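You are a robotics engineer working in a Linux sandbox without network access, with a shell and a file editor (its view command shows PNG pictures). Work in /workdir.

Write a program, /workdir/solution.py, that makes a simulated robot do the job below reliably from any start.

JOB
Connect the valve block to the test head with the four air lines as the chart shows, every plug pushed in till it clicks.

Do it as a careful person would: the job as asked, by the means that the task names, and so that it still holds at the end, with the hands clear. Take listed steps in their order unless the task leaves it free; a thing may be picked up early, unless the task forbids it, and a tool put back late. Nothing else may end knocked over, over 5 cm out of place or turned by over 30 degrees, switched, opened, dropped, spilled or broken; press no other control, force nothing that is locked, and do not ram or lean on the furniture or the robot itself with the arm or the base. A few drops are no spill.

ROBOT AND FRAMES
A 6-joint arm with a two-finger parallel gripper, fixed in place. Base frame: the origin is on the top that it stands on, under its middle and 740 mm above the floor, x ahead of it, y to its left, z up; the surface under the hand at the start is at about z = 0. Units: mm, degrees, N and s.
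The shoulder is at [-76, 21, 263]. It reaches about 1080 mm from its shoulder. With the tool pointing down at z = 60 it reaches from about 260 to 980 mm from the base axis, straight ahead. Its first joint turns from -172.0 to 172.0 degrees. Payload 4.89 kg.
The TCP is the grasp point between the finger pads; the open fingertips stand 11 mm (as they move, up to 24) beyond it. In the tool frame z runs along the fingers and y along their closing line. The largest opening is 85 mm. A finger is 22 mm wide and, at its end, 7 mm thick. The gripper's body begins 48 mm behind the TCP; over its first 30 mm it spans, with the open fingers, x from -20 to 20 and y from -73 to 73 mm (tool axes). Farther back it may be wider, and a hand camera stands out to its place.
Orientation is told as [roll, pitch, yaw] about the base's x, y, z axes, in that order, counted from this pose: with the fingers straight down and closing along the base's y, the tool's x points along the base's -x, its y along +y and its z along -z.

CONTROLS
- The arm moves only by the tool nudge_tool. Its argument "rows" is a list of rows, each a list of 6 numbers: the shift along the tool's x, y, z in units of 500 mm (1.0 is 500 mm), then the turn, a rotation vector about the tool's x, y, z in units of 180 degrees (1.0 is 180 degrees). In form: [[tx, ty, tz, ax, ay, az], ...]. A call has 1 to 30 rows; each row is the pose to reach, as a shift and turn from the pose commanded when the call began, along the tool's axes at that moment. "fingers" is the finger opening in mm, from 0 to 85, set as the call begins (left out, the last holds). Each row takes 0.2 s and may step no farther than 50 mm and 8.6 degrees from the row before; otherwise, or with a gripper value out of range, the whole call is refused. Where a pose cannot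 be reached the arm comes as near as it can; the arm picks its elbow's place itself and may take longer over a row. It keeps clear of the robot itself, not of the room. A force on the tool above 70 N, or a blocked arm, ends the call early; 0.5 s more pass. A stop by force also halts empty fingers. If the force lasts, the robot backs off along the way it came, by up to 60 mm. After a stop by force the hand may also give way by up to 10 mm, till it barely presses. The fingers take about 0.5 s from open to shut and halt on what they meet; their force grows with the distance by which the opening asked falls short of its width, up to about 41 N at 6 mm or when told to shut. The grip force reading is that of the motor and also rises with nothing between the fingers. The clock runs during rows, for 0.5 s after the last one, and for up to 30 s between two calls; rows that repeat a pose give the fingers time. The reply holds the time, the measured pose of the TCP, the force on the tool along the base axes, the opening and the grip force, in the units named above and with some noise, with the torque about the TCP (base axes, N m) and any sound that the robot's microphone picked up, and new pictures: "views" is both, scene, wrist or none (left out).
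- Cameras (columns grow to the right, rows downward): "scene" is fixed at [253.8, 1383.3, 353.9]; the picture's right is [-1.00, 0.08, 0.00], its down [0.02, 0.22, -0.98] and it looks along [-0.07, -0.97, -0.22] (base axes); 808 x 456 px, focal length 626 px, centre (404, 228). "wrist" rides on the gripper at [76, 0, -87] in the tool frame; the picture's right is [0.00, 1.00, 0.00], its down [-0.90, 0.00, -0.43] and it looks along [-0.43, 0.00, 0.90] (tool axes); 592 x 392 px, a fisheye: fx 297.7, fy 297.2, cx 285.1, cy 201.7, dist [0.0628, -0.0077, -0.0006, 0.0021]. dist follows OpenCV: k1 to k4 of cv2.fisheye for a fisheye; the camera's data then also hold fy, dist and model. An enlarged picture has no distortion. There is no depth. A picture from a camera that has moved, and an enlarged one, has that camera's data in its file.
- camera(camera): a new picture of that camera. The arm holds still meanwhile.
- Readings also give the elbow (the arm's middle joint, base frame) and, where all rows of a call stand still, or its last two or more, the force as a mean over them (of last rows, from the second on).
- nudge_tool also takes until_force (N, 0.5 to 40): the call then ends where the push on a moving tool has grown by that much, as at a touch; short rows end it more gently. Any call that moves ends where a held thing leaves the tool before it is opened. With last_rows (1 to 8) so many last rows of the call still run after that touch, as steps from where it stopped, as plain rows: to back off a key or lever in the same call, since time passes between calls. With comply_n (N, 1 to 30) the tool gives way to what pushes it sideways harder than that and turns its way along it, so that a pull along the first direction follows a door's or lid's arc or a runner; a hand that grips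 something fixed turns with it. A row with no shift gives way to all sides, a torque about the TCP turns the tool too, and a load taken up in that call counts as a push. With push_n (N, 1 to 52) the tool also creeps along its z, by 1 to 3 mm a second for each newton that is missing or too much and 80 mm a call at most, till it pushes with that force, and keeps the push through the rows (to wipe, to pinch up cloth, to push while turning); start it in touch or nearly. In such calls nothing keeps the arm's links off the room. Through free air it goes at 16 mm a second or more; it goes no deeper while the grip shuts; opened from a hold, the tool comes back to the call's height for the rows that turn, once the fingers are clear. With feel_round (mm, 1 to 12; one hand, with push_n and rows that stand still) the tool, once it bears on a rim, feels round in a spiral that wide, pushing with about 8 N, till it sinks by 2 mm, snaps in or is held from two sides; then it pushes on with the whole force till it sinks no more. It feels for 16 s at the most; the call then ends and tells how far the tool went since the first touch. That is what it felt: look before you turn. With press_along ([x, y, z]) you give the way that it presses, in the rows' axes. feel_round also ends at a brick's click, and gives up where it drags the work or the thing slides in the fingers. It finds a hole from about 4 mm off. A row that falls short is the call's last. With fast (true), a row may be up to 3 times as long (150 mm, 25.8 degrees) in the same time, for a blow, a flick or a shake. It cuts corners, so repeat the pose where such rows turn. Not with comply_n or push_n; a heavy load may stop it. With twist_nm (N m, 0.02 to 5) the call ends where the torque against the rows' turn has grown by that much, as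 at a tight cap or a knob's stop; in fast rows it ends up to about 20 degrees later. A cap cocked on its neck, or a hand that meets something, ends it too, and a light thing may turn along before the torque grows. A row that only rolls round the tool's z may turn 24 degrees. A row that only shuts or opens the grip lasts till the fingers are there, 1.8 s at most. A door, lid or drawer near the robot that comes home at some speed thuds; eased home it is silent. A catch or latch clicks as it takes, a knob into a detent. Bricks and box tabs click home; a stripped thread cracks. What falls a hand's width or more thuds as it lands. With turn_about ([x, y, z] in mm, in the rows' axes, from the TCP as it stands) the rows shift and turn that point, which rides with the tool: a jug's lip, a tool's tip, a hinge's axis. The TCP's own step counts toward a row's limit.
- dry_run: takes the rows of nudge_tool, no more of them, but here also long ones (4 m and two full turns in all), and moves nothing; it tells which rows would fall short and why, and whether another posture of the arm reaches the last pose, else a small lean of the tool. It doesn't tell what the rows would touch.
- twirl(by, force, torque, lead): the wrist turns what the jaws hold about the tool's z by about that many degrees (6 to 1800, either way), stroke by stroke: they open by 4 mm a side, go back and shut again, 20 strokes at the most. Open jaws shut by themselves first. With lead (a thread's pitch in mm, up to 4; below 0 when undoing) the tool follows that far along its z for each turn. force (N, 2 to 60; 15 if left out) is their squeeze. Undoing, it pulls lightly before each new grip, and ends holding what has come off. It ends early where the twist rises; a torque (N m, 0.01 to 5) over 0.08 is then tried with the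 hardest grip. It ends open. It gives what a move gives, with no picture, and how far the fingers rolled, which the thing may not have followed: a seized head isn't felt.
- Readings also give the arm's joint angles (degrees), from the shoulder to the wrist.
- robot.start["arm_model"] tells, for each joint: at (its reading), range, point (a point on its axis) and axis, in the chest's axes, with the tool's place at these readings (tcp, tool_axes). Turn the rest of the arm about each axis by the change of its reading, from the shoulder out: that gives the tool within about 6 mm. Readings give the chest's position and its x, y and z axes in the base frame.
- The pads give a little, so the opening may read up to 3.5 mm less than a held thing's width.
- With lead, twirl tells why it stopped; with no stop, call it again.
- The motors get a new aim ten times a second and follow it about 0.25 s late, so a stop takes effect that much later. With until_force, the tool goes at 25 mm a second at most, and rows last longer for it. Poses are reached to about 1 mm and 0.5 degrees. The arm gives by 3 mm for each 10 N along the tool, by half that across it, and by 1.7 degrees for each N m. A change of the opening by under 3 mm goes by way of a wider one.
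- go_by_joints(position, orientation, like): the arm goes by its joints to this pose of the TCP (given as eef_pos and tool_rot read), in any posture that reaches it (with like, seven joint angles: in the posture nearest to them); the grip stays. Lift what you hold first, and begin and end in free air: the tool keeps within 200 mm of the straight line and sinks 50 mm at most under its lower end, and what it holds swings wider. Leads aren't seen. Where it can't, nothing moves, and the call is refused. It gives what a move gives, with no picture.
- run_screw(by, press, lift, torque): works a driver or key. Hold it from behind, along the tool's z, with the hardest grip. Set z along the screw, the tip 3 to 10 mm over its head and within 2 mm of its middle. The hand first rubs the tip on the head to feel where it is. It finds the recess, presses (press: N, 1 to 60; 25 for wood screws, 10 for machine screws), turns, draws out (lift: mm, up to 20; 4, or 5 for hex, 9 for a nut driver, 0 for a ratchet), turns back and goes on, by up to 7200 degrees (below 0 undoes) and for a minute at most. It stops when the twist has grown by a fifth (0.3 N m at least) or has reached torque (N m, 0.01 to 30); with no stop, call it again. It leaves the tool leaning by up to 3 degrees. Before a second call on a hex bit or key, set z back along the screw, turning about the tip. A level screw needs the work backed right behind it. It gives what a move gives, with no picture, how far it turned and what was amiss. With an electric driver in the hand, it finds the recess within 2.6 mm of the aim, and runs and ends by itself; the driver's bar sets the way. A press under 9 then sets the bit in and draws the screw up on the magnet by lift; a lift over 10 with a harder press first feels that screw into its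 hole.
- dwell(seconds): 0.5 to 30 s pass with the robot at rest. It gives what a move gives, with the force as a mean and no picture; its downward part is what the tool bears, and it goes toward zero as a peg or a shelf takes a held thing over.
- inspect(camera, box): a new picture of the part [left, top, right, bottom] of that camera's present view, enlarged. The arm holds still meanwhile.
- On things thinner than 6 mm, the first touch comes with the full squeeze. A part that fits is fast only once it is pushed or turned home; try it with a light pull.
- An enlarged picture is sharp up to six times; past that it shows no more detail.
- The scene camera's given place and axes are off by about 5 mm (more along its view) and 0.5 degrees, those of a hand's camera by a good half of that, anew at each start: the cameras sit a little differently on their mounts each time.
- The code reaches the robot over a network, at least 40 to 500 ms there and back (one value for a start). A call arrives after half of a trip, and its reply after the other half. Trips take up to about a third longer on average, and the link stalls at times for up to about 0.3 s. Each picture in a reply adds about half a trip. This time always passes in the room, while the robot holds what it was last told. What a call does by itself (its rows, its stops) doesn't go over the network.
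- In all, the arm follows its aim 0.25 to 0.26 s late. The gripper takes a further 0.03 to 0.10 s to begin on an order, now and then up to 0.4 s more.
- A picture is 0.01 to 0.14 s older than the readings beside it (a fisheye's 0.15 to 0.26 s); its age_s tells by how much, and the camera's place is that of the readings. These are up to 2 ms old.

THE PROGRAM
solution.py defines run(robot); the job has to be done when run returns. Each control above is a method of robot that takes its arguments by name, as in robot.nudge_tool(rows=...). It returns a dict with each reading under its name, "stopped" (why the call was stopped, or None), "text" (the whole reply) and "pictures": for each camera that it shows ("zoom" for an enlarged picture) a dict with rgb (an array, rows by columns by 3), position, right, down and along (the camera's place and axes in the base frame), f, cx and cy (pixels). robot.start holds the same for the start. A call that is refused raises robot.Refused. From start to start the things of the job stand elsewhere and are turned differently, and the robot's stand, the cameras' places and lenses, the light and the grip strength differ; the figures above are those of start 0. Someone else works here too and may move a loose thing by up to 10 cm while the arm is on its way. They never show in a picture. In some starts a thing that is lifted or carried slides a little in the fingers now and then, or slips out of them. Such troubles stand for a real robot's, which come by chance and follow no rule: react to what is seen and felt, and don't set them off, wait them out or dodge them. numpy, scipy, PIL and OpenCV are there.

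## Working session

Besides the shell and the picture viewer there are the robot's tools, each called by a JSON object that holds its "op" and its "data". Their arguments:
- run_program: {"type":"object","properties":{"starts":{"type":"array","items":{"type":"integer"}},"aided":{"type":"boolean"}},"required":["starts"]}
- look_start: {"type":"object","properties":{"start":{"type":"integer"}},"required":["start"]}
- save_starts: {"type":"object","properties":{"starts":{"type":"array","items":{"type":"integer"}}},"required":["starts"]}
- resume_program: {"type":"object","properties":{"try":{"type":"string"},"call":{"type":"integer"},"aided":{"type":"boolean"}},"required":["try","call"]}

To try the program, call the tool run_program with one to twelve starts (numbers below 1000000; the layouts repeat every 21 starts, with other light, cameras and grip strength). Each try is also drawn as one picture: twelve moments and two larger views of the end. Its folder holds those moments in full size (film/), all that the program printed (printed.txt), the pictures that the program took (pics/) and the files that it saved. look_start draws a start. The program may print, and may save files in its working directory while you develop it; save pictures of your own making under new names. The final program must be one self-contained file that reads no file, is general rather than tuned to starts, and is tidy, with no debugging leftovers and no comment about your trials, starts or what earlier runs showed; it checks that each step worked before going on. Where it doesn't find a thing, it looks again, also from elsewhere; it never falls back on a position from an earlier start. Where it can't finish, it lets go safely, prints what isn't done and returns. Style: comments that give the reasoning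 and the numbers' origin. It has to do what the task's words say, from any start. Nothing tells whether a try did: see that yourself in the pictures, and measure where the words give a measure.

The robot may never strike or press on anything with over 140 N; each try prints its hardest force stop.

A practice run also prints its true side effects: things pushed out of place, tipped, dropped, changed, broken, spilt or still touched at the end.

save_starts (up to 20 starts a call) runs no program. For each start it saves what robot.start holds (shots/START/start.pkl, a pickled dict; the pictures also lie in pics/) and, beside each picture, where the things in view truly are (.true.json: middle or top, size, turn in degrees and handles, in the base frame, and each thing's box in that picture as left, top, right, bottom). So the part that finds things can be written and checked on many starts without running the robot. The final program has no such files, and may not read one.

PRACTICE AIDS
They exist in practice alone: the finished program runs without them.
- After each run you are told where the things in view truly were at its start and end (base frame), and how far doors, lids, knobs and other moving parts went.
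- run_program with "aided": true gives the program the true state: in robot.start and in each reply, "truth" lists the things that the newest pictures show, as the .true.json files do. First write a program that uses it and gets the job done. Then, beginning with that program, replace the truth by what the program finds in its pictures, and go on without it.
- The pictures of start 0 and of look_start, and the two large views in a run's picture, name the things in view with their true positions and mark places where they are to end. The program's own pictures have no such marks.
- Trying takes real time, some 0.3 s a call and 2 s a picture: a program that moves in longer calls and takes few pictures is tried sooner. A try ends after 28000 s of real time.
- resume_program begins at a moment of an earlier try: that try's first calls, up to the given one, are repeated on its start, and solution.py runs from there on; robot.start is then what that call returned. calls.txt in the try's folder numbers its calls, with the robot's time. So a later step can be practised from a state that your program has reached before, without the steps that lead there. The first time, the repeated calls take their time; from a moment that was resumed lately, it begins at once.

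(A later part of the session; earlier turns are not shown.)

{"op": "run_program", "data": {"starts": [504,505,509,513,516,522,523,512,514,521,510,524]}}

```text
start 504: the program ran to its end; ended at 600 s after 324 calls; force stops 0; side effects: none; picture: runs/060_start504/film.png
truly, at the start (base frame, mm): blue air line middle [126.0, 400.0, 5.0]; blue air plug middle [255.0, 645.0, 7.0], turned -26.0 degrees; blue air plug middle [-25.0, 169.0, 7.0], turned 141.0 degrees; yellow air line middle [90.0, 532.0, 4.0]; yellow air plug middle [292.0, 720.0, 7.0], turned -39.0 degrees; yellow air plug middle [-113.0, 344.0, 7.0], turned 131.0 degrees; green air line middle [178.0, 479.0, 9.0]; green air plug middle [337.0, 705.0, 8.0], turned -33.0 degrees; green air plug middle [-9.0, 277.0, 7.0], turned 134.0 degrees; red air line middle [186.0, 495.0, 5.0]; red air plug middle [432.0, 621.0, 7.0], turned 114.0 degrees; red air plug middle [-47.0, 347.0, 7.0], turned -53.0 degrees
truly, at the end (base frame, mm): blue air line middle [70.0, 452.0, 21.0]; blue air plug middle [268.0, 474.0, 40.0], turned -134.0 degrees; blue air plug middle [49.0, 255.0, 40.0], turned 2.0 degrees; yellow air line middle [56.0, 448.0, 23.0]; yellow air plug middle [240.0, 446.0, 40.0], turned -129.0 degrees; yellow air plug middle [105.0, 311.0, 40.0], turned 48.0 degrees; green air line middle [37.0, 426.0, 24.0]; green air plug middle [212.0, 418.0, 40.0], turned -137.0 degrees; green air plug middle [21.0, 227.0, 40.0], turned -136.0 degrees; red air line middle [32.0, 436.0, 20.0]; red air plug middle [184.0, 389.0, 40.0], turned 44.0 degrees; red air plug middle [76.0, 284.0, 40.0], turned 46.0 degrees
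all four lines are connected as the chart shows

start 505: the program ran to its end; ended at 677 s after 389 calls; force stops 0; side effects: none; picture: runs/060_start505/film.png
truly, at the start (base frame, mm): blue air line middle [349.0, 241.0, 5.0]; blue air plug middle [624.0, 216.0, 7.0], turned 83.0 degrees; blue air plug middle [73.0, 251.0, 7.0], turned -93.0 degrees; yellow air line middle [473.0, 289.0, 4.0]; yellow air plug middle [749.0, 308.0, 7.0], turned -38.0 degrees; yellow air plug middle [196.0, 288.0, 7.0], turned -84.0 degrees; green air line middle [501.0, 209.0, 4.0]; green air plug middle [777.0, 229.0, 7.0], turned 91.0 degrees; green air plug middle [225.0, 192.0, 7.0], turned 90.0 degrees; red air line middle [322.0, 250.0, 4.0]; red air plug middle [597.0, 242.0, 7.0], turned -89.0 degrees; red air plug middle [50.0, 210.0, 7.0], turned -75.0 degrees; air line chart middle [814.0, -66.0, 133.0], turned -152.0 degrees
truly, at the end (base frame, mm): blue air line middle [411.0, 270.0, 21.0]; blue air plug middle [575.0, 146.0, 40.0], turned -178.0 degrees; blue air plug middle [265.0, 146.0, 40.0], turned -1.0 degrees; yellow air line middle [418.0, 282.0, 22.0]; yellow air plug middle [535.0, 146.0, 40.0], turned -20.0 degrees; yellow air plug middle [345.0, 148.0, 40.0], turned -1.0 degrees; green air line middle [376.0, 274.0, 21.0]; green air plug middle [495.0, 146.0, 40.0], turned 5.0 degrees; green air plug middle [225.0, 146.0, 39.0], turned -36.0 degrees; red air line middle [382.0, 287.0, 26.0]; red air plug middle [455.0, 146.0, 40.0], turned 121.0 degrees; red air plug middle [305.0, 146.0, 40.0], turned -171.0 degrees
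all four lines are connected as the chart shows

start 509: the program ran to its end; ended at 407 s after 255 calls; force stops 0; side effects: none; picture: runs/060_start509/film.png
truly, at the start (base frame, mm): blue air line middle [414.0, 246.0, 4.0]; blue air plug middle [690.0, 266.0, 7.0], turned 91.0 degrees; blue air plug middle [138.0, 226.0, 7.0], turned 93.0 degrees; yellow air line middle [427.0, 338.0, 4.0]; yellow air plug middle [685.0, 412.0, 7.0], turned 118.0 degrees; yellow air plug middle [152.0, 324.0, 7.0], turned 89.0 degrees; green air line middle [574.0, 301.0, 4.0]; green air plug middle [851.0, 289.0, 7.0], turned 83.0 degrees; green air plug middle [298.0, 318.0, 7.0], turned -95.0 degrees; red air line middle [495.0, 341.0, 5.0]; red air plug middle [770.0, 324.0, 7.0], turned -93.0 degrees; red air plug middle [219.0, 356.0, 7.0], turned 89.0 degrees
truly, at the end (base frame, mm): blue air line middle [512.0, 320.0, 19.0]; blue air plug middle [675.0, 196.0, 40.0], turned 176.0 degrees; blue air plug middle [365.0, 196.0, 40.0], turned 8.0 degrees; yellow air line middle [512.0, 329.0, 21.0]; yellow air plug middle [635.0, 196.0, 40.0], turned -106.0 degrees; yellow air plug middle [445.0, 196.0, 40.0], turned 2.0 degrees; green air line middle [472.0, 323.0, 19.0]; green air plug middle [595.0, 196.0, 40.0], turned -180.0 degrees; green air plug middle [325.0, 196.0, 40.0], turned 108.0 degrees; red air line middle [473.0, 337.0, 24.0]; red air plug middle [555.0, 196.0, 40.0], turned 179.0 degrees; red air plug middle [405.0, 196.0, 40.0], turned 1.0 degrees
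all four lines are connected as the chart shows

start 513: the program ran to its end; ended at 580 s after 318 calls; force stops 0; side effects: none; picture: runs/060_start513/film.png
truly, at the start (base frame, mm): blue air line middle [411.0, 219.0, 10.0]; blue air plug middle [683.0, 191.0, 7.0], turned 75.0 degrees; blue air plug middle [138.0, 197.0, 8.0], turned -110.0 degrees; yellow air line middle [520.0, 389.0, 4.0]; yellow air plug middle [797.0, 382.0, 7.0], turned -84.0 degrees; yellow air plug middle [244.0, 397.0, 7.0], turned 87.0 degrees; green air line middle [364.0, 221.0, 8.0]; green air plug middle [638.0, 228.0, 8.0], turned -170.0 degrees; green air plug middle [94.0, 179.0, 7.0], turned 97.0 degrees; red air line middle [488.0, 242.0, 4.0]; red air plug middle [764.0, 261.0, 7.0], turned 92.0 degrees; red air plug middle [212.0, 225.0, 7.0], turned -68.0 degrees
truly, at the end (base frame, mm): blue air line middle [405.0, 309.0, 25.0]; blue air plug middle [574.0, 196.0, 40.0], turned -127.0 degrees; blue air plug middle [265.0, 196.0, 40.0], turned 180.0 degrees; yellow air line middle [402.0, 324.0, 19.0]; yellow air plug middle [535.0, 196.0, 40.0], turned -164.0 degrees; yellow air plug middle [345.0, 196.0, 40.0], turned 3.0 degrees; green air line middle [354.0, 321.0, 29.0]; green air plug middle [495.0, 196.0, 40.0], turned 0.0 degrees; green air plug middle [225.0, 196.0, 40.0], turned -95.0 degrees; red air line middle [386.0, 335.0, 21.0]; red air plug middle [455.0, 196.0, 40.0], turned -7.0 degrees; red air plug middle [305.0, 196.0, 40.0], turned 1.0 degrees
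all four lines are connected as the chart shows

start 516: the program ran to its end; ended at 808 s after 406 calls; force stops 0; side effects: none; picture: runs/060_start516/film.png
truly, at the start (base frame, mm): blue air line middle [533.0, 379.0, 7.0]; blue air plug middle [795.0, 454.0, 7.0], turned 115.0 degrees; blue air plug middle [261.0, 342.0, 7.0], turned -84.0 degrees; yellow air line middle [502.0, 342.0, 5.0]; yellow air plug middle [776.0, 361.0, 7.0], turned -93.0 degrees; yellow air plug middle [246.0, 257.0, 7.0], turned 133.0 degrees; green air line middle [376.0, 307.0, 4.0]; green air plug middle [652.0, 304.0, 7.0], turned 80.0 degrees; green air plug middle [99.0, 311.0, 7.0], turned 87.0 degrees; red air line middle [436.0, 382.0, 7.0]; red air plug middle [711.0, 374.0, 7.0], turned -93.0 degrees; red air plug middle [162.0, 416.0, 7.0], turned 81.0 degrees
truly, at the end (base frame, mm): blue air line middle [408.0, 371.0, 27.0]; blue air plug middle [574.0, 246.0, 40.0], turned -169.0 degrees; blue air plug middle [265.0, 246.0, 40.0], turned 10.0 degrees; yellow air line middle [418.0, 372.0, 37.0]; yellow air plug middle [535.0, 246.0, 40.0], turned 119.0 degrees; yellow air plug middle [345.0, 246.0, 40.0], turned -174.0 degrees; green air line middle [377.0, 373.0, 25.0]; green air plug middle [496.0, 246.0, 40.0], turned 127.0 degrees; green air plug middle [225.0, 247.0, 40.0], turned 180.0 degrees; red air line middle [337.0, 370.0, 24.0]; red air plug middle [455.0, 247.0, 40.0], turned 177.0 degrees; red air plug middle [305.0, 246.0, 40.0], turned -12.0 degrees
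all four lines are connected as the chart shows

start 522: the program ran to its end; ended at 494 s after 308 calls; force stops 0; side effects: none; picture: runs/060_start522/film.png
truly, at the start (base frame, mm): blue air line middle [450.0, 235.0, 4.0]; blue air plug middle [722.0, 192.0, 7.0], turned 83.0 degrees; blue air plug middle [178.0, 280.0, 7.0], turned 84.0 degrees; yellow air line middle [579.0, 257.0, 10.0]; yellow air plug middle [847.0, 327.0, 7.0], turned -79.0 degrees; yellow air plug middle [309.0, 204.0, 7.0], turned 97.0 degrees; green air line middle [581.0, 290.0, 4.0]; green air plug middle [850.0, 237.0, 7.0], turned 84.0 degrees; green air plug middle [314.0, 360.0, 7.0], turned 74.0 degrees; red air line middle [405.0, 329.0, 6.0]; red air plug middle [675.0, 274.0, 7.0], turned -106.0 degrees; red air plug middle [133.0, 380.0, 8.0], turned 96.0 degrees
truly, at the end (base frame, mm): blue air line middle [454.0, 317.0, 20.0]; blue air plug middle [625.0, 196.0, 40.0], turned -179.0 degrees; blue air plug middle [315.0, 196.0, 40.0], turned 7.0 degrees; yellow air line middle [472.0, 332.0, 22.0]; yellow air plug middle [585.0, 196.0, 40.0], turned -174.0 degrees; yellow air plug middle [395.0, 196.0, 40.0], turned 1.0 degrees; green air line middle [423.0, 326.0, 21.0]; green air plug middle [545.0, 196.0, 40.0], turned -179.0 degrees; green air plug middle [275.0, 196.0, 40.0], turned 5.0 degrees; red air line middle [449.0, 335.0, 26.0]; red air plug middle [505.0, 196.0, 40.0], turned 174.0 degrees; red air plug middle [355.0, 196.0, 40.0], turned -179.0 degrees
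all four lines are connected as the chart shows

start 523: the program ran to its end; ended at 559 s after 303 calls; force stops 0; side effects: none; picture: runs/060_start523/film.png
truly, at the start (base frame, mm): blue air line middle [430.0, -480.0, 4.0]; blue air plug middle [456.0, -755.0, 7.0], turned 1.0 degrees; blue air plug middle [377.0, -211.0, 7.0], turned 16.0 degrees; yellow air line middle [332.0, -383.0, 31.0]; yellow air plug middle [209.0, -580.0, 129.0], turned -64.0 degrees; yellow air plug middle [356.0, -122.0, 7.0], turned -178.0 degrees; green air line middle [364.0, -469.0, 7.0]; green air plug middle [409.0, -742.0, 7.0], turned 8.0 degrees; green air plug middle [326.0, -195.0, 7.0], turned -175.0 degrees; red air line middle [453.0, -356.0, 4.0]; red air plug middle [508.0, -626.0, 7.0], turned 10.0 degrees; red air plug middle [392.0, -87.0, 7.0], turned 0.0 degrees
truly, at the end (base frame, mm): blue air line middle [419.0, -413.0, 19.0]; blue air plug middle [296.0, -575.0, 40.0], turned -110.0 degrees; blue air plug middle [296.0, -265.0, 40.0], turned 103.0 degrees; yellow air line middle [430.0, -414.0, 26.0]; yellow air plug middle [296.0, -535.0, 40.0], turned -90.0 degrees; yellow air plug middle [296.0, -345.0, 40.0], turned -89.0 degrees; green air line middle [422.0, -373.0, 19.0]; green air plug middle [296.0, -495.0, 40.0], turned -92.0 degrees; green air plug middle [296.0, -225.0, 40.0], turned 88.0 degrees; red air line middle [437.0, -379.0, 22.0]; red air plug middle [296.0, -455.0, 40.0], turned -109.0 degrees; red air plug middle [296.0, -305.0, 40.0], turned -89.0 degrees
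all four lines are connected as the chart shows

start 512: the program ran to its end; ended at 571 s after 318 calls; force stops 0; side effects: none; picture: runs/060_start512/film.png
truly, at the start (base frame, mm): blue air line middle [515.0, 290.0, 4.0]; blue air plug middle [790.0, 290.0, 7.0], turned 87.0 degrees; blue air plug middle [250.0, 237.0, 7.0], turned 108.0 degrees; yellow air line middle [417.0, 233.0, 8.0]; yellow air plug middle [691.0, 195.0, 7.0], turned 89.0 degrees; yellow air plug middle [152.0, 308.0, 7.0], turned -112.0 degrees; green air line middle [623.0, 249.0, 4.0]; green air plug middle [899.0, 258.0, 7.0], turned 89.0 degrees; green air plug middle [351.0, 210.0, 7.0], turned 101.0 degrees; red air line middle [679.0, 337.0, 4.0]; red air plug middle [955.0, 350.0, 7.0], turned 89.0 degrees; red air plug middle [403.0, 325.0, 7.0], turned -86.0 degrees
truly, at the end (base frame, mm): blue air line middle [564.0, 319.0, 19.0]; blue air plug middle [725.0, 196.0, 40.0], turned -9.0 degrees; blue air plug middle [415.0, 196.0, 40.0], turned -177.0 degrees; yellow air line middle [579.0, 334.0, 21.0]; yellow air plug middle [685.0, 196.0, 40.0], turned 24.0 degrees; yellow air plug middle [495.0, 196.0, 40.0], turned 0.0 degrees; green air line middle [511.0, 327.0, 25.0]; green air plug middle [645.0, 196.0, 40.0], turned 24.0 degrees; green air plug middle [375.0, 196.0, 40.0], turned -2.0 degrees; red air line middle [551.0, 336.0, 25.0]; red air plug middle [605.0, 196.0, 40.0], turned -5.0 degrees; red air plug middle [455.0, 196.0, 40.0], turned 1.0 degrees
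all four lines are connected as the chart shows

start 514: the program ran to its end; ended at 510 s after 279 calls; force stops 0; side effects: none; picture: runs/060_start514/film.png
truly, at the start (base frame, mm): blue air line middle [389.0, -511.0, 4.0]; blue air plug middle [386.0, -787.0, 7.0], turned -4.0 degrees; blue air plug middle [392.0, -234.0, 7.0], turned -2.0 degrees; yellow air line middle [462.0, -412.0, 4.0]; yellow air plug middle [484.0, -687.0, 7.0], turned 3.0 degrees; yellow air plug middle [417.0, -141.0, 7.0], turned 13.0 degrees; green air line middle [356.0, -492.0, 4.0]; green air plug middle [350.0, -768.0, 7.0], turned -10.0 degrees; green air plug middle [362.0, -216.0, 7.0], turned -5.0 degrees; red air line middle [458.0, -465.0, 5.0]; red air plug middle [420.0, -734.0, 7.0], turned 179.0 degrees; red air plug middle [564.0, -214.0, -8.0], turned 39.0 degrees
truly, at the end (base frame, mm): blue air line middle [418.0, -514.0, 19.0]; blue air plug middle [294.0, -675.0, 40.0], turned -99.0 degrees; blue air plug middle [295.0, -365.0, 40.0], turned 94.0 degrees; yellow air line middle [425.0, -507.0, 23.0]; yellow air plug middle [294.0, -635.0, 40.0], turned 92.0 degrees; yellow air plug middle [294.0, -445.0, 40.0], turned 91.0 degrees; green air line middle [426.0, -462.0, 20.0]; green air plug middle [296.0, -595.0, 40.0], turned 88.0 degrees; green air plug middle [295.0, -325.0, 40.0], turned 85.0 degrees; red air line middle [435.0, -470.0, 21.0]; red air plug middle [295.0, -555.0, 40.0], turned 95.0 degrees; red air plug middle [295.0, -405.0, 40.0], turned -89.0 degrees
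all four lines are connected as the chart shows

start 521: the program ran to its end; ended at 679 s after 312 calls; force stops 0; side effects: none; picture: runs/060_start521/film.png
truly, at the start (base frame, mm): blue air line middle [520.0, 343.0, 4.0]; blue air plug middle [795.0, 338.0, 7.0], turned 93.0 degrees; blue air plug middle [246.0, 337.0, 7.0], turned 96.0 degrees; yellow air line middle [676.0, 357.0, 27.0]; yellow air plug middle [926.0, 443.0, 7.0], turned -86.0 degrees; yellow air plug middle [496.0, 176.0, 74.0], turned -162.0 degrees; green air line middle [515.0, 282.0, 4.0]; green air plug middle [791.0, 271.0, 7.0], turned 80.0 degrees; green air plug middle [239.0, 293.0, 7.0], turned 84.0 degrees; red air line middle [468.0, 306.0, 35.0]; red air plug middle [370.0, 243.0, 13.0], turned 130.0 degrees; red air plug middle [300.0, 403.0, 8.0], turned -110.0 degrees
truly, at the end (base frame, mm): blue air line middle [497.0, 363.0, 21.0]; blue air plug middle [675.0, 246.0, 40.0], turned -177.0 degrees; blue air plug middle [365.0, 246.0, 40.0], turned 172.0 degrees; yellow air line middle [508.0, 380.0, 25.0]; yellow air plug middle [635.0, 246.0, 40.0], turned 3.0 degrees; yellow air plug middle [445.0, 246.0, 40.0], turned -2.0 degrees; green air line middle [451.0, 369.0, 19.0]; green air plug middle [595.0, 246.0, 40.0], turned 8.0 degrees; green air plug middle [325.0, 246.0, 40.0], turned -22.0 degrees; red air line middle [485.0, 385.0, 21.0]; red air plug middle [555.0, 246.0, 40.0], turned 3.0 degrees; red air plug middle [405.0, 246.0, 40.0], turned -19.0 degrees
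all four lines are connected as the chart shows

start 510: the program ran to its end; ended at 668 s after 329 calls; force stops 0; side effects: none; picture: runs/060_start510/film.png
truly, at the start (base frame, mm): blue air line middle [353.0, -385.0, 36.0]; blue air plug middle [198.0, -572.0, 96.0], turned -66.0 degrees; blue air plug middle [402.0, -125.0, 7.0], turned 174.0 degrees; yellow air line middle [496.0, -506.0, 4.0]; yellow air plug middle [511.0, -782.0, 7.0], turned -169.0 degrees; yellow air plug middle [481.0, -230.0, 7.0], turned 1.0 degrees; green air line middle [320.0, -395.0, 4.0]; green air plug middle [350.0, -670.0, 7.0], turned -4.0 degrees; green air plug middle [291.0, -120.0, 7.0], turned 2.0 degrees; red air line middle [376.0, -513.0, 4.0]; red air plug middle [424.0, -785.0, 7.0], turned 4.0 degrees; red air plug middle [329.0, -241.0, 7.0], turned -168.0 degrees; air line chart middle [83.0, -814.0, 133.0], turned 118.0 degrees
truly, at the end (base frame, mm): blue air line middle [419.0, -407.0, 20.0]; blue air plug middle [296.0, -574.0, 40.0], turned 94.0 degrees; blue air plug middle [296.0, -265.0, 40.0], turned 88.0 degrees; yellow air line middle [429.0, -411.0, 21.0]; yellow air plug middle [296.0, -535.0, 40.0], turned -94.0 degrees; yellow air plug middle [296.0, -345.0, 40.0], turned -87.0 degrees; green air line middle [423.0, -369.0, 19.0]; green air plug middle [296.0, -495.0, 40.0], turned 68.0 degrees; green air plug middle [296.0, -225.0, 40.0], turned 93.0 degrees; red air line middle [437.0, -374.0, 23.0]; red air plug middle [296.0, -455.0, 40.0], turned -91.0 degrees; red air plug middle [296.0, -305.0, 40.0], turned -88.0 degrees
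all four lines are connected as the chart shows

start 524: the program ran to its end; ended at 501 s after 285 calls; force stops 0; side effects: none; picture: runs/060_start524/film.png
truly, at the start (base frame, mm): blue air line middle [598.0, 192.0, 6.0]; blue air plug middle [868.0, 248.0, 8.0], turned 115.0 degrees; blue air plug middle [326.0, 144.0, 8.0], turned -97.0 degrees; yellow air line middle [589.0, 351.0, 4.0]; yellow air plug middle [865.0, 365.0, 7.0], turned -80.0 degrees; yellow air plug middle [312.0, 338.0, 7.0], turned 91.0 degrees; green air line middle [590.0, 219.0, 5.0]; green air plug middle [859.0, 175.0, 7.0], turned -107.0 degrees; green air plug middle [328.0, 176.0, 7.0], turned 115.0 degrees; red air line middle [516.0, 203.0, 5.0]; red air plug middle [786.0, 148.0, 7.0], turned 80.0 degrees; red air plug middle [245.0, 244.0, 7.0], turned -93.0 degrees
truly, at the end (base frame, mm): blue air line middle [559.0, 268.0, 19.0]; blue air plug middle [725.0, 146.0, 40.0], turned 0.0 degrees; blue air plug middle [415.0, 146.0, 40.0], turned -1.0 degrees; yellow air line middle [558.0, 277.0, 22.0]; yellow air plug middle [685.0, 146.0, 40.0], turned -151.0 degrees; yellow air plug middle [495.0, 146.0, 40.0], turned 1.0 degrees; green air line middle [524.0, 276.0, 22.0]; green air plug middle [645.0, 147.0, 40.0], turned 168.0 degrees; green air plug middle [375.0, 146.0, 40.0], turned -177.0 degrees; red air line middle [535.0, 282.0, 25.0]; red air plug middle [605.0, 146.0, 40.0], turned 150.0 degrees; red air plug middle [455.0, 146.0, 40.0], turned -1.0 degrees
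all four lines are connected as the chart shows
```

```bash
cd /workdir; rm -rf bak/src_v12; cp -r src bak/src_v12; cut -c1-260 runs/060_start505/dev.txt; ls runs/060_start505 | head -20; grep -h "leant\|come out\|given up\|thud\|pop" runs/060_*/dev.txt | head -5
```

```text
bench [574.7 135.    0. ] 179.83 [-0.74 -0.25 -2.34 -0.08 -0.16  0.22] {'r': (3, 5), 'g': (2, 7), 'y': (1, 4), 'b': (0, 6)}
     lean -18 room 3.9 slip [-0.0, 0.0] [-0.7 -1.9 1.0 F0] [-0.3 12.0 0.2 F-6 snap]
the yellow plug has clicked into the head's first port
  t43 connect yellow 4 (377 -153 7) -6 -> True
     lean 18 room 12.0 slip [-0.0, 0.0] [-0.2 9.3 -1.0 F1] [-0.3 13.2 -0.3 F15 snap]
the yellow plug has clicked into valve port 2
  t95 connect yellow 1 (-211 -164 7) 170 -> True
     lean -42 room 3.1 slip [-0.0, 0.0] [-0.3 11.3 1.1 F-3] [-0.2 12.1 0.6 F8] [-0.3 12.1 0.6 F4] [-0.3 12.1 0.6 F0] [-0.6 9.1 -0.4 F0] [-0.8 9.0 -0.5 F0] [0.2 11.7 0.2 F19 snap]
the blue plug has clicked into the head's third port
  t149 connect blue 6 (500 -116 7) -1 -> True
     by (-94 -97 7) w 14.0 shift (-23 -39) 0 lift 35 22 score 37 True
the blue line has been moved to free its plug
  t212 tow blue 0 (-94 -97 7) seen -> True
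     lean 18 room 12.0 slip [0.0, 0.0] [0.1 13.0 -0.1 F9 snap]
the blue plug has clicked into valve port 1
  t248 connect blue 0 (-117 -143 7) 169 -> True
     by (437 -95 4) w 7.0 shift (-14 -79) -30 lift 37 22 score 29 True
     t 317 heard None stop stopped in row 4: the force on the tool changed by as much a F (-1 0 -0) at (433 -95 27) gap 19.0
     t 318 heard None stop stopped in row 1: the force on the tool changed by as much a F (-1 -0 4) at (434 -95 27) gap 19.0
the red line has been moved to free its plug
  t293 tow red 5 (523 -76 7) seen -> True
     lean 18 room 12.0 slip [3.1, 0.7] [-0.1 13.9 -1.5 F-6] [-0.1 13.9 -1.5 F5] [-0.1 14.0 -1.3 F2] [-0.5 14.3 0.2 F0] [1.0 10.1 1.0 F0] [0.6 10.2 1.0 F0] [-0.3 12.0 0.2 F14 snap]
the red plug has clicked into valve port 4
  t348 connect red 3 (-37 -150 8) -180 -> True
     lean -18 room 12.0 slip [0.0, -0.0] [-0.6 0.4 -0.2 F1] [0.5 9.7 -1.9 F-0] [0.5 13.0 -1.8 F11 snap]
the red plug has clicked into the head's second port
  t409 connect red 5 (503 -176 9) 27 -> True
     by (214 -75 4) w 7.0 shift (-8 -44) -30 lift 40 24 score 30 True
     t 486 heard None stop stopped in row 4: the force on the tool changed by as much a F (0 -0 -0) at (213 -75 25) gap 15.2
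the green line has been moved to free its plug
  t467 tow green 7 (349 -56 7) seen -> True
     by (343 -105 8) w 14.0 shift (8 -44) 0 lift 35 22 score 38 True
the green line has been moved to free its plug
  t515 tow green 7 (343 -105 8) seen -> True
     lean -30 room 7.8 slip [-0.0, 0.0] [-1.1 1.2 0.3 F1] [-0.3 10.5 -1.5 F-2] [-0.4 12.1 -1.9 F12] [-0.2 14.2 -1.9 F18 snap]
the green plug has clicked into the head's fourth port
  t563 connect green 7 (353 -152 8) -3 -> True
     lean 18 room 12.0 slip [2.4, 0.5] [-0.2 12.7 -1.3 F-4] [0.0 13.2 -1.4 F9] [-0.1 13.2 -1.3 F9] [-0.1 13.3 -1.5 F0] [-0.6 11.3 1.5 F0] [-0.5 11.3 1.2 F0] [-0.3 13.6 1.3 F9 snap]
the green plug has clicked into valve port 3
  t622 connect green 2 (-109 -113 7) 168 -> True
all four lines are connected as the chart shows
calls.txt
dev.txt
film
film.png
log.pkl
pics
printed.txt
solution.py
```

```bash
cd /workdir && ls && wc -l src/*.py && ls runs | tail -20 && diff -r src bak/src_v12 && echo same
```

```text
bak
dev
pics
runs
shots
solution.py
src
start0
   415 src/p1_base.py
   153 src/p2_room.py
   233 src/p3_bench.py
   106 src/p4_chart.py
   316 src/p5_lines.py
   442 src/p6_grips.py
   447 src/p7_job.py
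  2112 total
059_start447
059_start448
059_start452
059_start454
059_start455
059_start456
059_start458
059_start459
060_start504
060_start505
060_start509
060_start510
060_start512
060_start513
060_start514
060_start516
060_start521
060_start522
060_start523
060_start524
same
```

```bash
cd /workdir && cat src/p1_base.py
```

```text
"""Connect a valve block to a test head with four air lines, as a chart shows.

The ports are found and then measured from near by, the chart is read, and one
plug after the other is looked for, picked up, measured in the fingers and
pushed in till it clicks.  A plug that can't be gripped where it lies is first
brought into the open by its hose.

Units are mm, degrees and N.  Once the ports are known, all places are in the
bench frame: origin on the table under the leftmost port, x to the right along
the ports, y into the ports, z up.
"""
import dataclasses
import functools
import itertools

import cv2
import numpy as np
from scipy import ndimage
from scipy.optimize import least_squares, linear_sum_assignment
from scipy.sparse import coo_matrix
from scipy.sparse.csgraph import connected_components, dijkstra
from scipy.spatial import cKDTree
from scipy.spatial.transform import Rotation

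X, Y, Z = np.eye(3)
TOOL_DOWN = np.diag([-1.0, 1.0, -1.0])  # the tool's axes at orientation [0, 0, 0]


class Trouble(Exception):
    """A step that can't be done; the text says which."""


def unit(v):
    v = np.asarray(v, float)
    return v / np.maximum(np.linalg.norm(v, axis=-1, keepdims=True), 1e-9)


def norm(v):
    return np.linalg.norm(v, axis=-1)


def wrap(angle):
    return (angle + 180.0) % 360.0 - 180.0


def turn(axis, angle):
    return Rotation.from_rotvec(np.asarray(axis) * angle, degrees=True).as_matrix()


def turn_between(a, b):
    """The rotation vector (degrees, in a's axes) that takes orientation a to b."""
    return Rotation.from_matrix(a.T @ b).as_rotvec(degrees=True)


def direction(heading, pitch=0.0):
    h, p = np.radians(heading), np.radians(pitch)
    return np.array([np.cos(h) * np.cos(p), np.sin(h) * np.cos(p), np.sin(p)])


def heading_of(v):
    return np.degrees(np.arctan2(v[1], v[0]))


def pitch_of(v):
    return np.degrees(np.arctan2(v[2], np.hypot(v[0], v[1])))


def hand(heading, lean=0.0, roll=0.0):
    """Tool axes with the camera behind, looking toward `heading`; the fingers
    point `lean` degrees ahead of straight down."""
    angles = [heading, -lean, roll]
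    return Rotation.from_euler("ZYX", angles, degrees=True).as_matrix() @ TOOL_DOWN


def hand_angles(R):
    heading, lean, roll = Rotation.from_matrix(R @ TOOL_DOWN).as_euler("ZYX", degrees=True)
    return np.array([heading, -lean, roll])


def spaced(poses, step, angle):
    """The same path with no step longer than `step` mm or `angle` degrees."""
    path = [poses[0]]
    for k, (p1, R1) in enumerate(poses[1:], 2):
        p0, R0 = path[-1]
        w = turn_between(R0, R1)
        n = int(np.ceil(max(norm(p1 - p0) / step, norm(w) / angle) - 1e-3))
        n = max(n, int(k == len(poses) and len(path) == 1))
        path += [(p0 + (p1 - p0) * i / n, R0 @ turn(w, i / n)) for i in range(1, n + 1)]
    return path


# ---------------------------------------------------------------- pictures

class View:
    """A picture with its camera's place (pos) and axes (rows right, down, along)."""

    def __init__(self, picture):
        self.rgb = np.asarray(picture["rgb"])
        self.pos = np.array(picture["position"], float)
        self.axes = np.array([picture[k] for k in ("right", "down", "along")], float)
        self.f = np.array([picture["f"], picture.get("fy", picture["f"])], float)
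        self.centre = np.array([picture["cx"], picture["cy"]], float) - 0.5
        self.dist = picture["dist"] if picture.get("model") == "fisheye" else None
        self.size = np.array(self.rgb.shape[1::-1])

    def moved(self, pos, axes):
        other = object.__new__(View)
        other.__dict__.update(self.__dict__, pos=pos, axes=axes)
        return other

    def corrected(self, error):
        """With the mounting error (shift, rotation vector; camera axes) taken out."""
        return self.moved(self.pos + error[:3] @ self.axes, turn(error[3:], 1).T @ self.axes)

    def in_frame(self, origin, axes):
        return self.moved((self.pos - origin) @ axes, self.axes @ axes)

    def _stretch(self, t):
        k, t2 = self.dist, t * t
        return 1 + t2 * (k[0] + t2 * (k[1] + t2 * (k[2] + t2 * k[3])))

    def project(self, points):
        q = (np.asarray(points, float) - self.pos) @ self.axes.T
        if self.dist is None:
            scale = 1 / np.maximum(q[..., 2], 1e-3)
        else:
            r = np.hypot(q[..., 0], q[..., 1]) + 1e-9
            t = np.arctan2(r, q[..., 2])
            scale = t * self._stretch(np.minimum(t, 1.4)) / r
        return self.centre + self.f * q[..., :2] * scale[..., None]

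    def rays(self, pixels):
        m = (np.asarray(pixels, float) - self.centre) / self.f
        if self.dist is None:
            return unit(np.concatenate([m, np.ones_like(m[..., :1])], -1)) @ self.axes
        r = norm(m)[..., None] + 1e-9
        t = r
        for _ in range(10):
            t = r / self._stretch(t)
        return np.concatenate([m / r * np.sin(t), np.cos(t)], -1) @ self.axes

    def on_plane(self, pixels, offset, normal=Z):
        d = self.rays(pixels)
        return self.pos + d * ((offset - self.pos @ normal) / (d @ normal))[..., None]

    def inside(self, pixels, margin=0):
        return np.all((pixels >= margin) & (pixels <= self.size - 1 - margin), -1)

    def pixel_size(self, points):
        """The width (mm) that one pixel covers at these points."""
        return norm(np.asarray(points) - self.pos) / self.f[0]

    def patch(self, middle, across, up, half, step):
        """The picture's content on a plane, squared up; also each pixel's offsets."""
        a, b = np.meshgrid(np.arange(-half[0], half[0] + 1e-6, step),
                           -np.arange(-half[1], half[1] + 1e-6, step))
        uv = self.project(middle + a[..., None] * across + b[..., None] * up)
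        uv = uv.astype(np.float32)
        image = cv2.remap(self.rgb, uv[..., 0], uv[..., 1], cv2.INTER_CUBIC)
        return image.astype(np.float32), a, b


def sample(image, pixels, order=1):
    coords = [pixels[..., 1].ravel(), pixels[..., 0].ravel()]
    values = ndimage.map_coordinates(image, coords, order=order, mode="nearest")
    return values.reshape(pixels.shape[:-1])


# ---------------------------------------------------------------- the arm

class Kinematics:
    """Joint angles for a tool pose, in closed form, from the robot's own arm model.

    It keeps to the arm's usual posture: elbow up, wrist outward.
    """

    def __init__(self, start):
        model = start["arm_model"]
        at = np.array(model["point"], float) + start["chest position"]
        axis = np.array(model["axis"], float)
        tcp = np.array(model["tcp"], float) + start["chest position"]

        def flat(v):
            return norm(v - axis[1] * (v @ axis[1]))

        self.shoulder = np.array([at[0, 0], at[0, 1], at[1, 2]])
        self.upper, self.fore = flat(at[3] - at[1]), flat(at[4] - at[3])
        self.tool = (tcp - at[5]) @ axis[6]
        wrist = tcp - self.tool * axis[6]
        self.offset = (wrist - self.shoulder) @ axis[1]
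        self.link = (at[5] - wrist) @ axis[5]
        self.limits = np.array(model["range"], float)
        self.chain = list(zip(at, axis, model["at"]))
        self.first_pose = tcp, np.array(model["tool_axes"], float).T

    def pose_at(self, joints):
        """The tool's pose at these joint readings."""
        p, R = self.first_pose
        for (point, axis, first), angle in zip(self.chain[::-1], joints[::-1]):
            moved = turn(axis, angle - first)
            p, R = point + moved @ (p - point), moved @ R
        return p, R

    def solve(self, p, R):
        """The seven joint readings and points along the wrist's housings, or None."""
        wrist = p - self.tool * R[:, 2]
        d = wrist - self.shoulder
        r = np.hypot(d[0], d[1])
        if r < self.offset + 30:
            return None
        q1 = np.arctan2(d[1], d[0]) - np.arcsin(self.offset / r)
        out = np.array([np.cos(q1), np.sin(q1), 0.0])
        left = np.array([-out[1], out[0], 0.0])
        link = unit(np.cross(left, R[:, 2]))
        d = d + self.link * link
        span = np.hypot(d @ out, d[2])
        bend = (span ** 2 - self.upper ** 2 - self.fore ** 2) / (2 * self.upper * self.fore)
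        if abs(bend) > 1:
            return None
        q4 = np.arccos(bend)
        q2 = np.arctan2(d @ out, d[2]) - np.arctan2(self.fore * np.sin(q4), self.upper + self.fore * bend)
        q5 = q2 + q4 - np.arctan2(link[2], -link @ out)
        q6 = np.arccos(np.clip(R[:, 2] @ left, -1, 1))
        q7 = np.arctan2(np.cross(link, R[:, 0]) @ R[:, 2], link @ R[:, 0])
        q = np.degrees([q1, q2, 0.0, q4, q5, q6, q7])
        middle = self.limits.mean(1)
        joint = wrist + self.link * link
        elbow = self.shoulder + self.upper * (np.sin(q2) * out + np.cos(q2) * Z)
        end = joint - self.offset * left
        points = [wrist, joint, joint - 0.5 * self.offset * left, end, 0.7 * end + 0.3 * elbow]
        return middle + wrap(q - middle), np.array(points)


class Arm:
    """The robot, with poses and pictures told in the working frame."""

    def __init__(self, robot):
        self.robot = robot
        self.kinematics = Kinematics(robot.start)
        self.origin, self.axes = np.zeros(3), np.eye(3)
        self.camera_error = np.zeros(6)
        self.heard = []
        self.take(robot.start)
        self.picture = robot.start["pictures"]["wrist"]
        self.mount = View(self.picture).in_frame(self.p, self.R)  # the hand's camera in the tool's axes

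    def take(self, reply):
        self.reply = reply
        base = Rotation.from_euler("xyz", reply["tool_rot"], degrees=True).as_matrix()
        self.p = (np.array(reply["eef_pos"]) - self.origin) @ self.axes
        self.R = self.axes.T @ base @ TOOL_DOWN
        self.force = np.array(reply.get("mean force", reply["ft_force"])) @ self.axes
        self.gap = reply["finger_gap"]
        self.joints = np.array(reply["joint angles"])
        self.stopped = reply["stopped"] or next((key for key in reply if "out of reach" in key), None)
        if reply.get("heard"):
            self.heard.append(str(reply["heard"]))

    @property
    def pose(self):
        return self.p, self.R

    def set_frame(self, origin, axes):
        self.origin, self.axes = origin, axes
        self.take(dict(self.reply, heard=None))

    def to_base(self, p):
        return self.origin + np.asarray(p) @ self.axes.T

    def from_base(self, p):
        return (np.asarray(p) - self.origin) @ self.axes

    def solve(self, p, R):
        """Joint angles and wrist points of a pose that is clear of all joint stops."""
        found = self.kinematics.solve(self.to_base(p), self.axes @ R)
        if found is None:
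            return None
        q, points = found
        # Margins: the model is good to about a degree; a straight elbow or
        # wrist makes the tool's motion jerky.
        margin = np.array([5, 5, 0, 6, 4, 5, 4])
        low, high = self.kinematics.limits.T
        if np.any(q < low + margin) or np.any(q > high - margin) or q[3] < 18 or not 20 < abs(q[5]) < 160:
            return None
        if q[3] > np.interp(q[4], (50, 90, 110), (128, 146, 158)):  # the hand would meet the upper arm
            return None
        return q, self.from_base(points)

    def unfold(self):
        """Bring an arm that is in any other posture into the usual one.  It is stretched,
        which lifts the hand over the stand's post, stood upright, and only then swung round."""
        usual = self.kinematics.solve(self.to_base(self.p), self.axes @ self.R)
        if usual is not None and np.abs(usual[0] - self.joints).max() < 10:
            return
        first, lean, last = self.joints[0], np.clip(self.joints[1], -60, 60), self.joints[5:]
        for goal in ([first, lean, 0, 20, 100, *last], [first, 0, 0, 20, 100, *last],
                     [0, 0, 0, 20, 100, 90, 0], [0, 0, 0, 90, 90, 90, 0]):
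            # In steps of 25 degrees the tool stays near enough to a straight line for the robot.
            for joints in np.linspace(self.joints, goal, int(np.abs(goal - self.joints).max() / 25) + 2)[1:]:
                p, R = self.kinematics.pose_at(joints)
                angles = Rotation.from_matrix(R @ TOOL_DOWN).as_euler("xyz", degrees=True).tolist()
                self.take(self.robot.go_by_joints(position=p.tolist(), orientation=angles, like=joints.tolist()))

    def joints_allow(self, poses):
        """Whether all poses are in reach without a joint running over its stop."""
        last = None
        for pose in poses:
            found = self.solve(*pose)
            if found is None or (last is not None and np.abs(found[0] - last).max() > 90):
                return False
            last = found[0]
        return True

    def robot_allows(self, poses):
        """The robot's own check, which also knows where the arm would meet itself."""
        picks = np.unique(np.linspace(0, len(poses) - 1, 30).round().astype(int))
        reply = self.robot.dry_run(rows=self.rows([poses[k] for k in picks]))
        return "would fall short" not in reply["text"]

    def rows(self, poses):
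        """The poses as the robot takes them.  A turn runs on past 180 degrees without a jump."""
        rows, last = [], np.zeros(3)
        for p, R in poses:
            w = turn_between(self.R, R)
            last = min(w, w - 360 * unit(w), key=lambda option: norm(option - last))
            rows.append([*((p - self.p) @ self.R / 500), *(last / 180)])
        return np.array(rows).tolist()

    def follow(self, poses, step=45.0, angle=8.0, hold=0, views="none", **options):
        """Go through the poses; False if the robot ended the motion early.  The rows are
        reckoned from the measured pose, so each call makes good what the last one missed."""
        path = spaced([self.pose, *poses], step, angle)[1:]
        path += path[-1:] * hold
        while path:
            # A call starts from the pose reached, which may be a little off the path.
            path = spaced([self.pose, path[0]], 49.0, 8.5)[1:] + path[1:]
            count = next((k for k, (_, R) in enumerate(path[:30]) if norm(turn_between(self.R, R)) > 165), 30)
            part, path = path[:count], path[count:]
            self.take(self.robot.nudge_tool(rows=self.rows(part), views="none" if path else views, **options))
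            if self.stopped:
                return False
        return True

    def go(self, p=None, R=None, **options):
        return self.follow([(self.p if p is None else p, self.R if R is None else R)], **options)

    def feel(self, poses, force, step):
        """Go through the poses till something pushes back this hard; False if it does.
        A jolt of the arm itself can set that stop off too, so the motion is taken up
        again for as long as it gains ground and nothing presses."""
        path = spaced([self.pose, *poses], step, 8.0)[1:]
        for attempt in range(5):
            before, load = self.p, self.force
            if self.follow(path, step, until_force=force):
                return True
            if (attempt and norm(self.p - before) < 0.3 * step) or norm(self.force - load) > 0.6 * force:
                break
            off = [norm(p - self.p) + norm(turn_between(self.R, R)) for p, R in path]
            path = path[min(np.argmin(off) + 1, len(path) - 1):]
        return False

    def route(self, start, end, height, bulge=0.0, spin=None):
        """Poses from start to end by way of this height, round the robot's base.  The
        hand turns by `spin`, or else the way that keeps the last joint off its stop."""
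        (p0, R0), (p1, R1) = start, end
        axis = self.from_base(self.kinematics.shoulder) * (1, 1, 0)
        a0 = hand_angles(R0)
        change = wrap(hand_angles(R1) - a0)
        ends = [self.kinematics.solve(self.to_base(p), self.axes @ R) for p, R in (start, end)]
        if spin is None and all(e is not None for e in ends):
            dq = ends[1][0] - ends[0][0]
            spin = dq[0] - dq[6]
        change[0] += 360 * np.round(((spin or 0) - change[0]) / 360)
        r0, r1 = norm((p0 - axis)[:2]), norm((p1 - axis)[:2])
        b0, swing = heading_of(p0 - axis), wrap(heading_of(p1 - axis) - heading_of(p0 - axis))
        z0, z1 = max(p0[2], height), max(p1[2], height)
        n = int(max((norm(p1 - p0) + 2 * bulge) / 40, norm(change) / 7.5)) + 1
        across = [(axis + (r0 + (r1 - r0) * t + bulge * np.sin(np.pi * t)) * direction(b0 + swing * t)
                   + (z0 + (z1 - z0) * t) * Z, hand(*(a0 + change * t))) for t in np.linspace(0, 1, n + 1)]
        return spaced([start, *across, end], 45.0, 8.0)

    def camera_pose(self, place, heading, lean):
        """The tool pose that puts the hand's camera at this place."""
        R = hand(heading, lean)
        return np.asarray(place, float) - R @ self.mount.pos, R

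    def raw_view(self, picture):
        """A fresh picture of the hand's camera in the base frame.  The camera's place is
        taken from the tool's, as its own reading is off from that by a mm or two."""
        view = View(picture)
        return view.moved(self.to_base(self.p + self.R @ self.mount.pos), view.axes)

    def rectified(self, view):
        """A raw view in the working frame, without the camera's mounting error."""
        return view.corrected(self.camera_error).in_frame(self.origin, self.axes)

    def view(self, picture):
        return self.rectified(self.raw_view(picture))

    def look(self, poses=(), **options):
        """Go through the poses and take a picture.  The fisheye's pictures are up to
        0.26 s old and the arm settles late, hence two rows at rest."""
        if not self.follow(list(poses) or [self.pose], hold=2, views="wrist", **options):
            self.go(hold=2, views="wrist")
        self.picture = self.reply["pictures"]["wrist"]
        return self.view(self.picture)

    def zoom(self, camera, picture, pixels, margin, least):
        """An enlarged picture of the part of `picture` that holds these pixels."""
        size = np.array(picture["rgb"].shape[1::-1])
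        low, high = pixels.min(0) - margin, pixels.max(0) + margin
        half = np.minimum(np.maximum(high - low, least), size) / 2
        middle = np.clip((low + high) / 2, half, size - half)
        box = [int(round(v)) for v in (*(middle - half), *(middle + half))]
        return self.robot.inspect(camera=camera, box=box)["pictures"]["zoom"]
```

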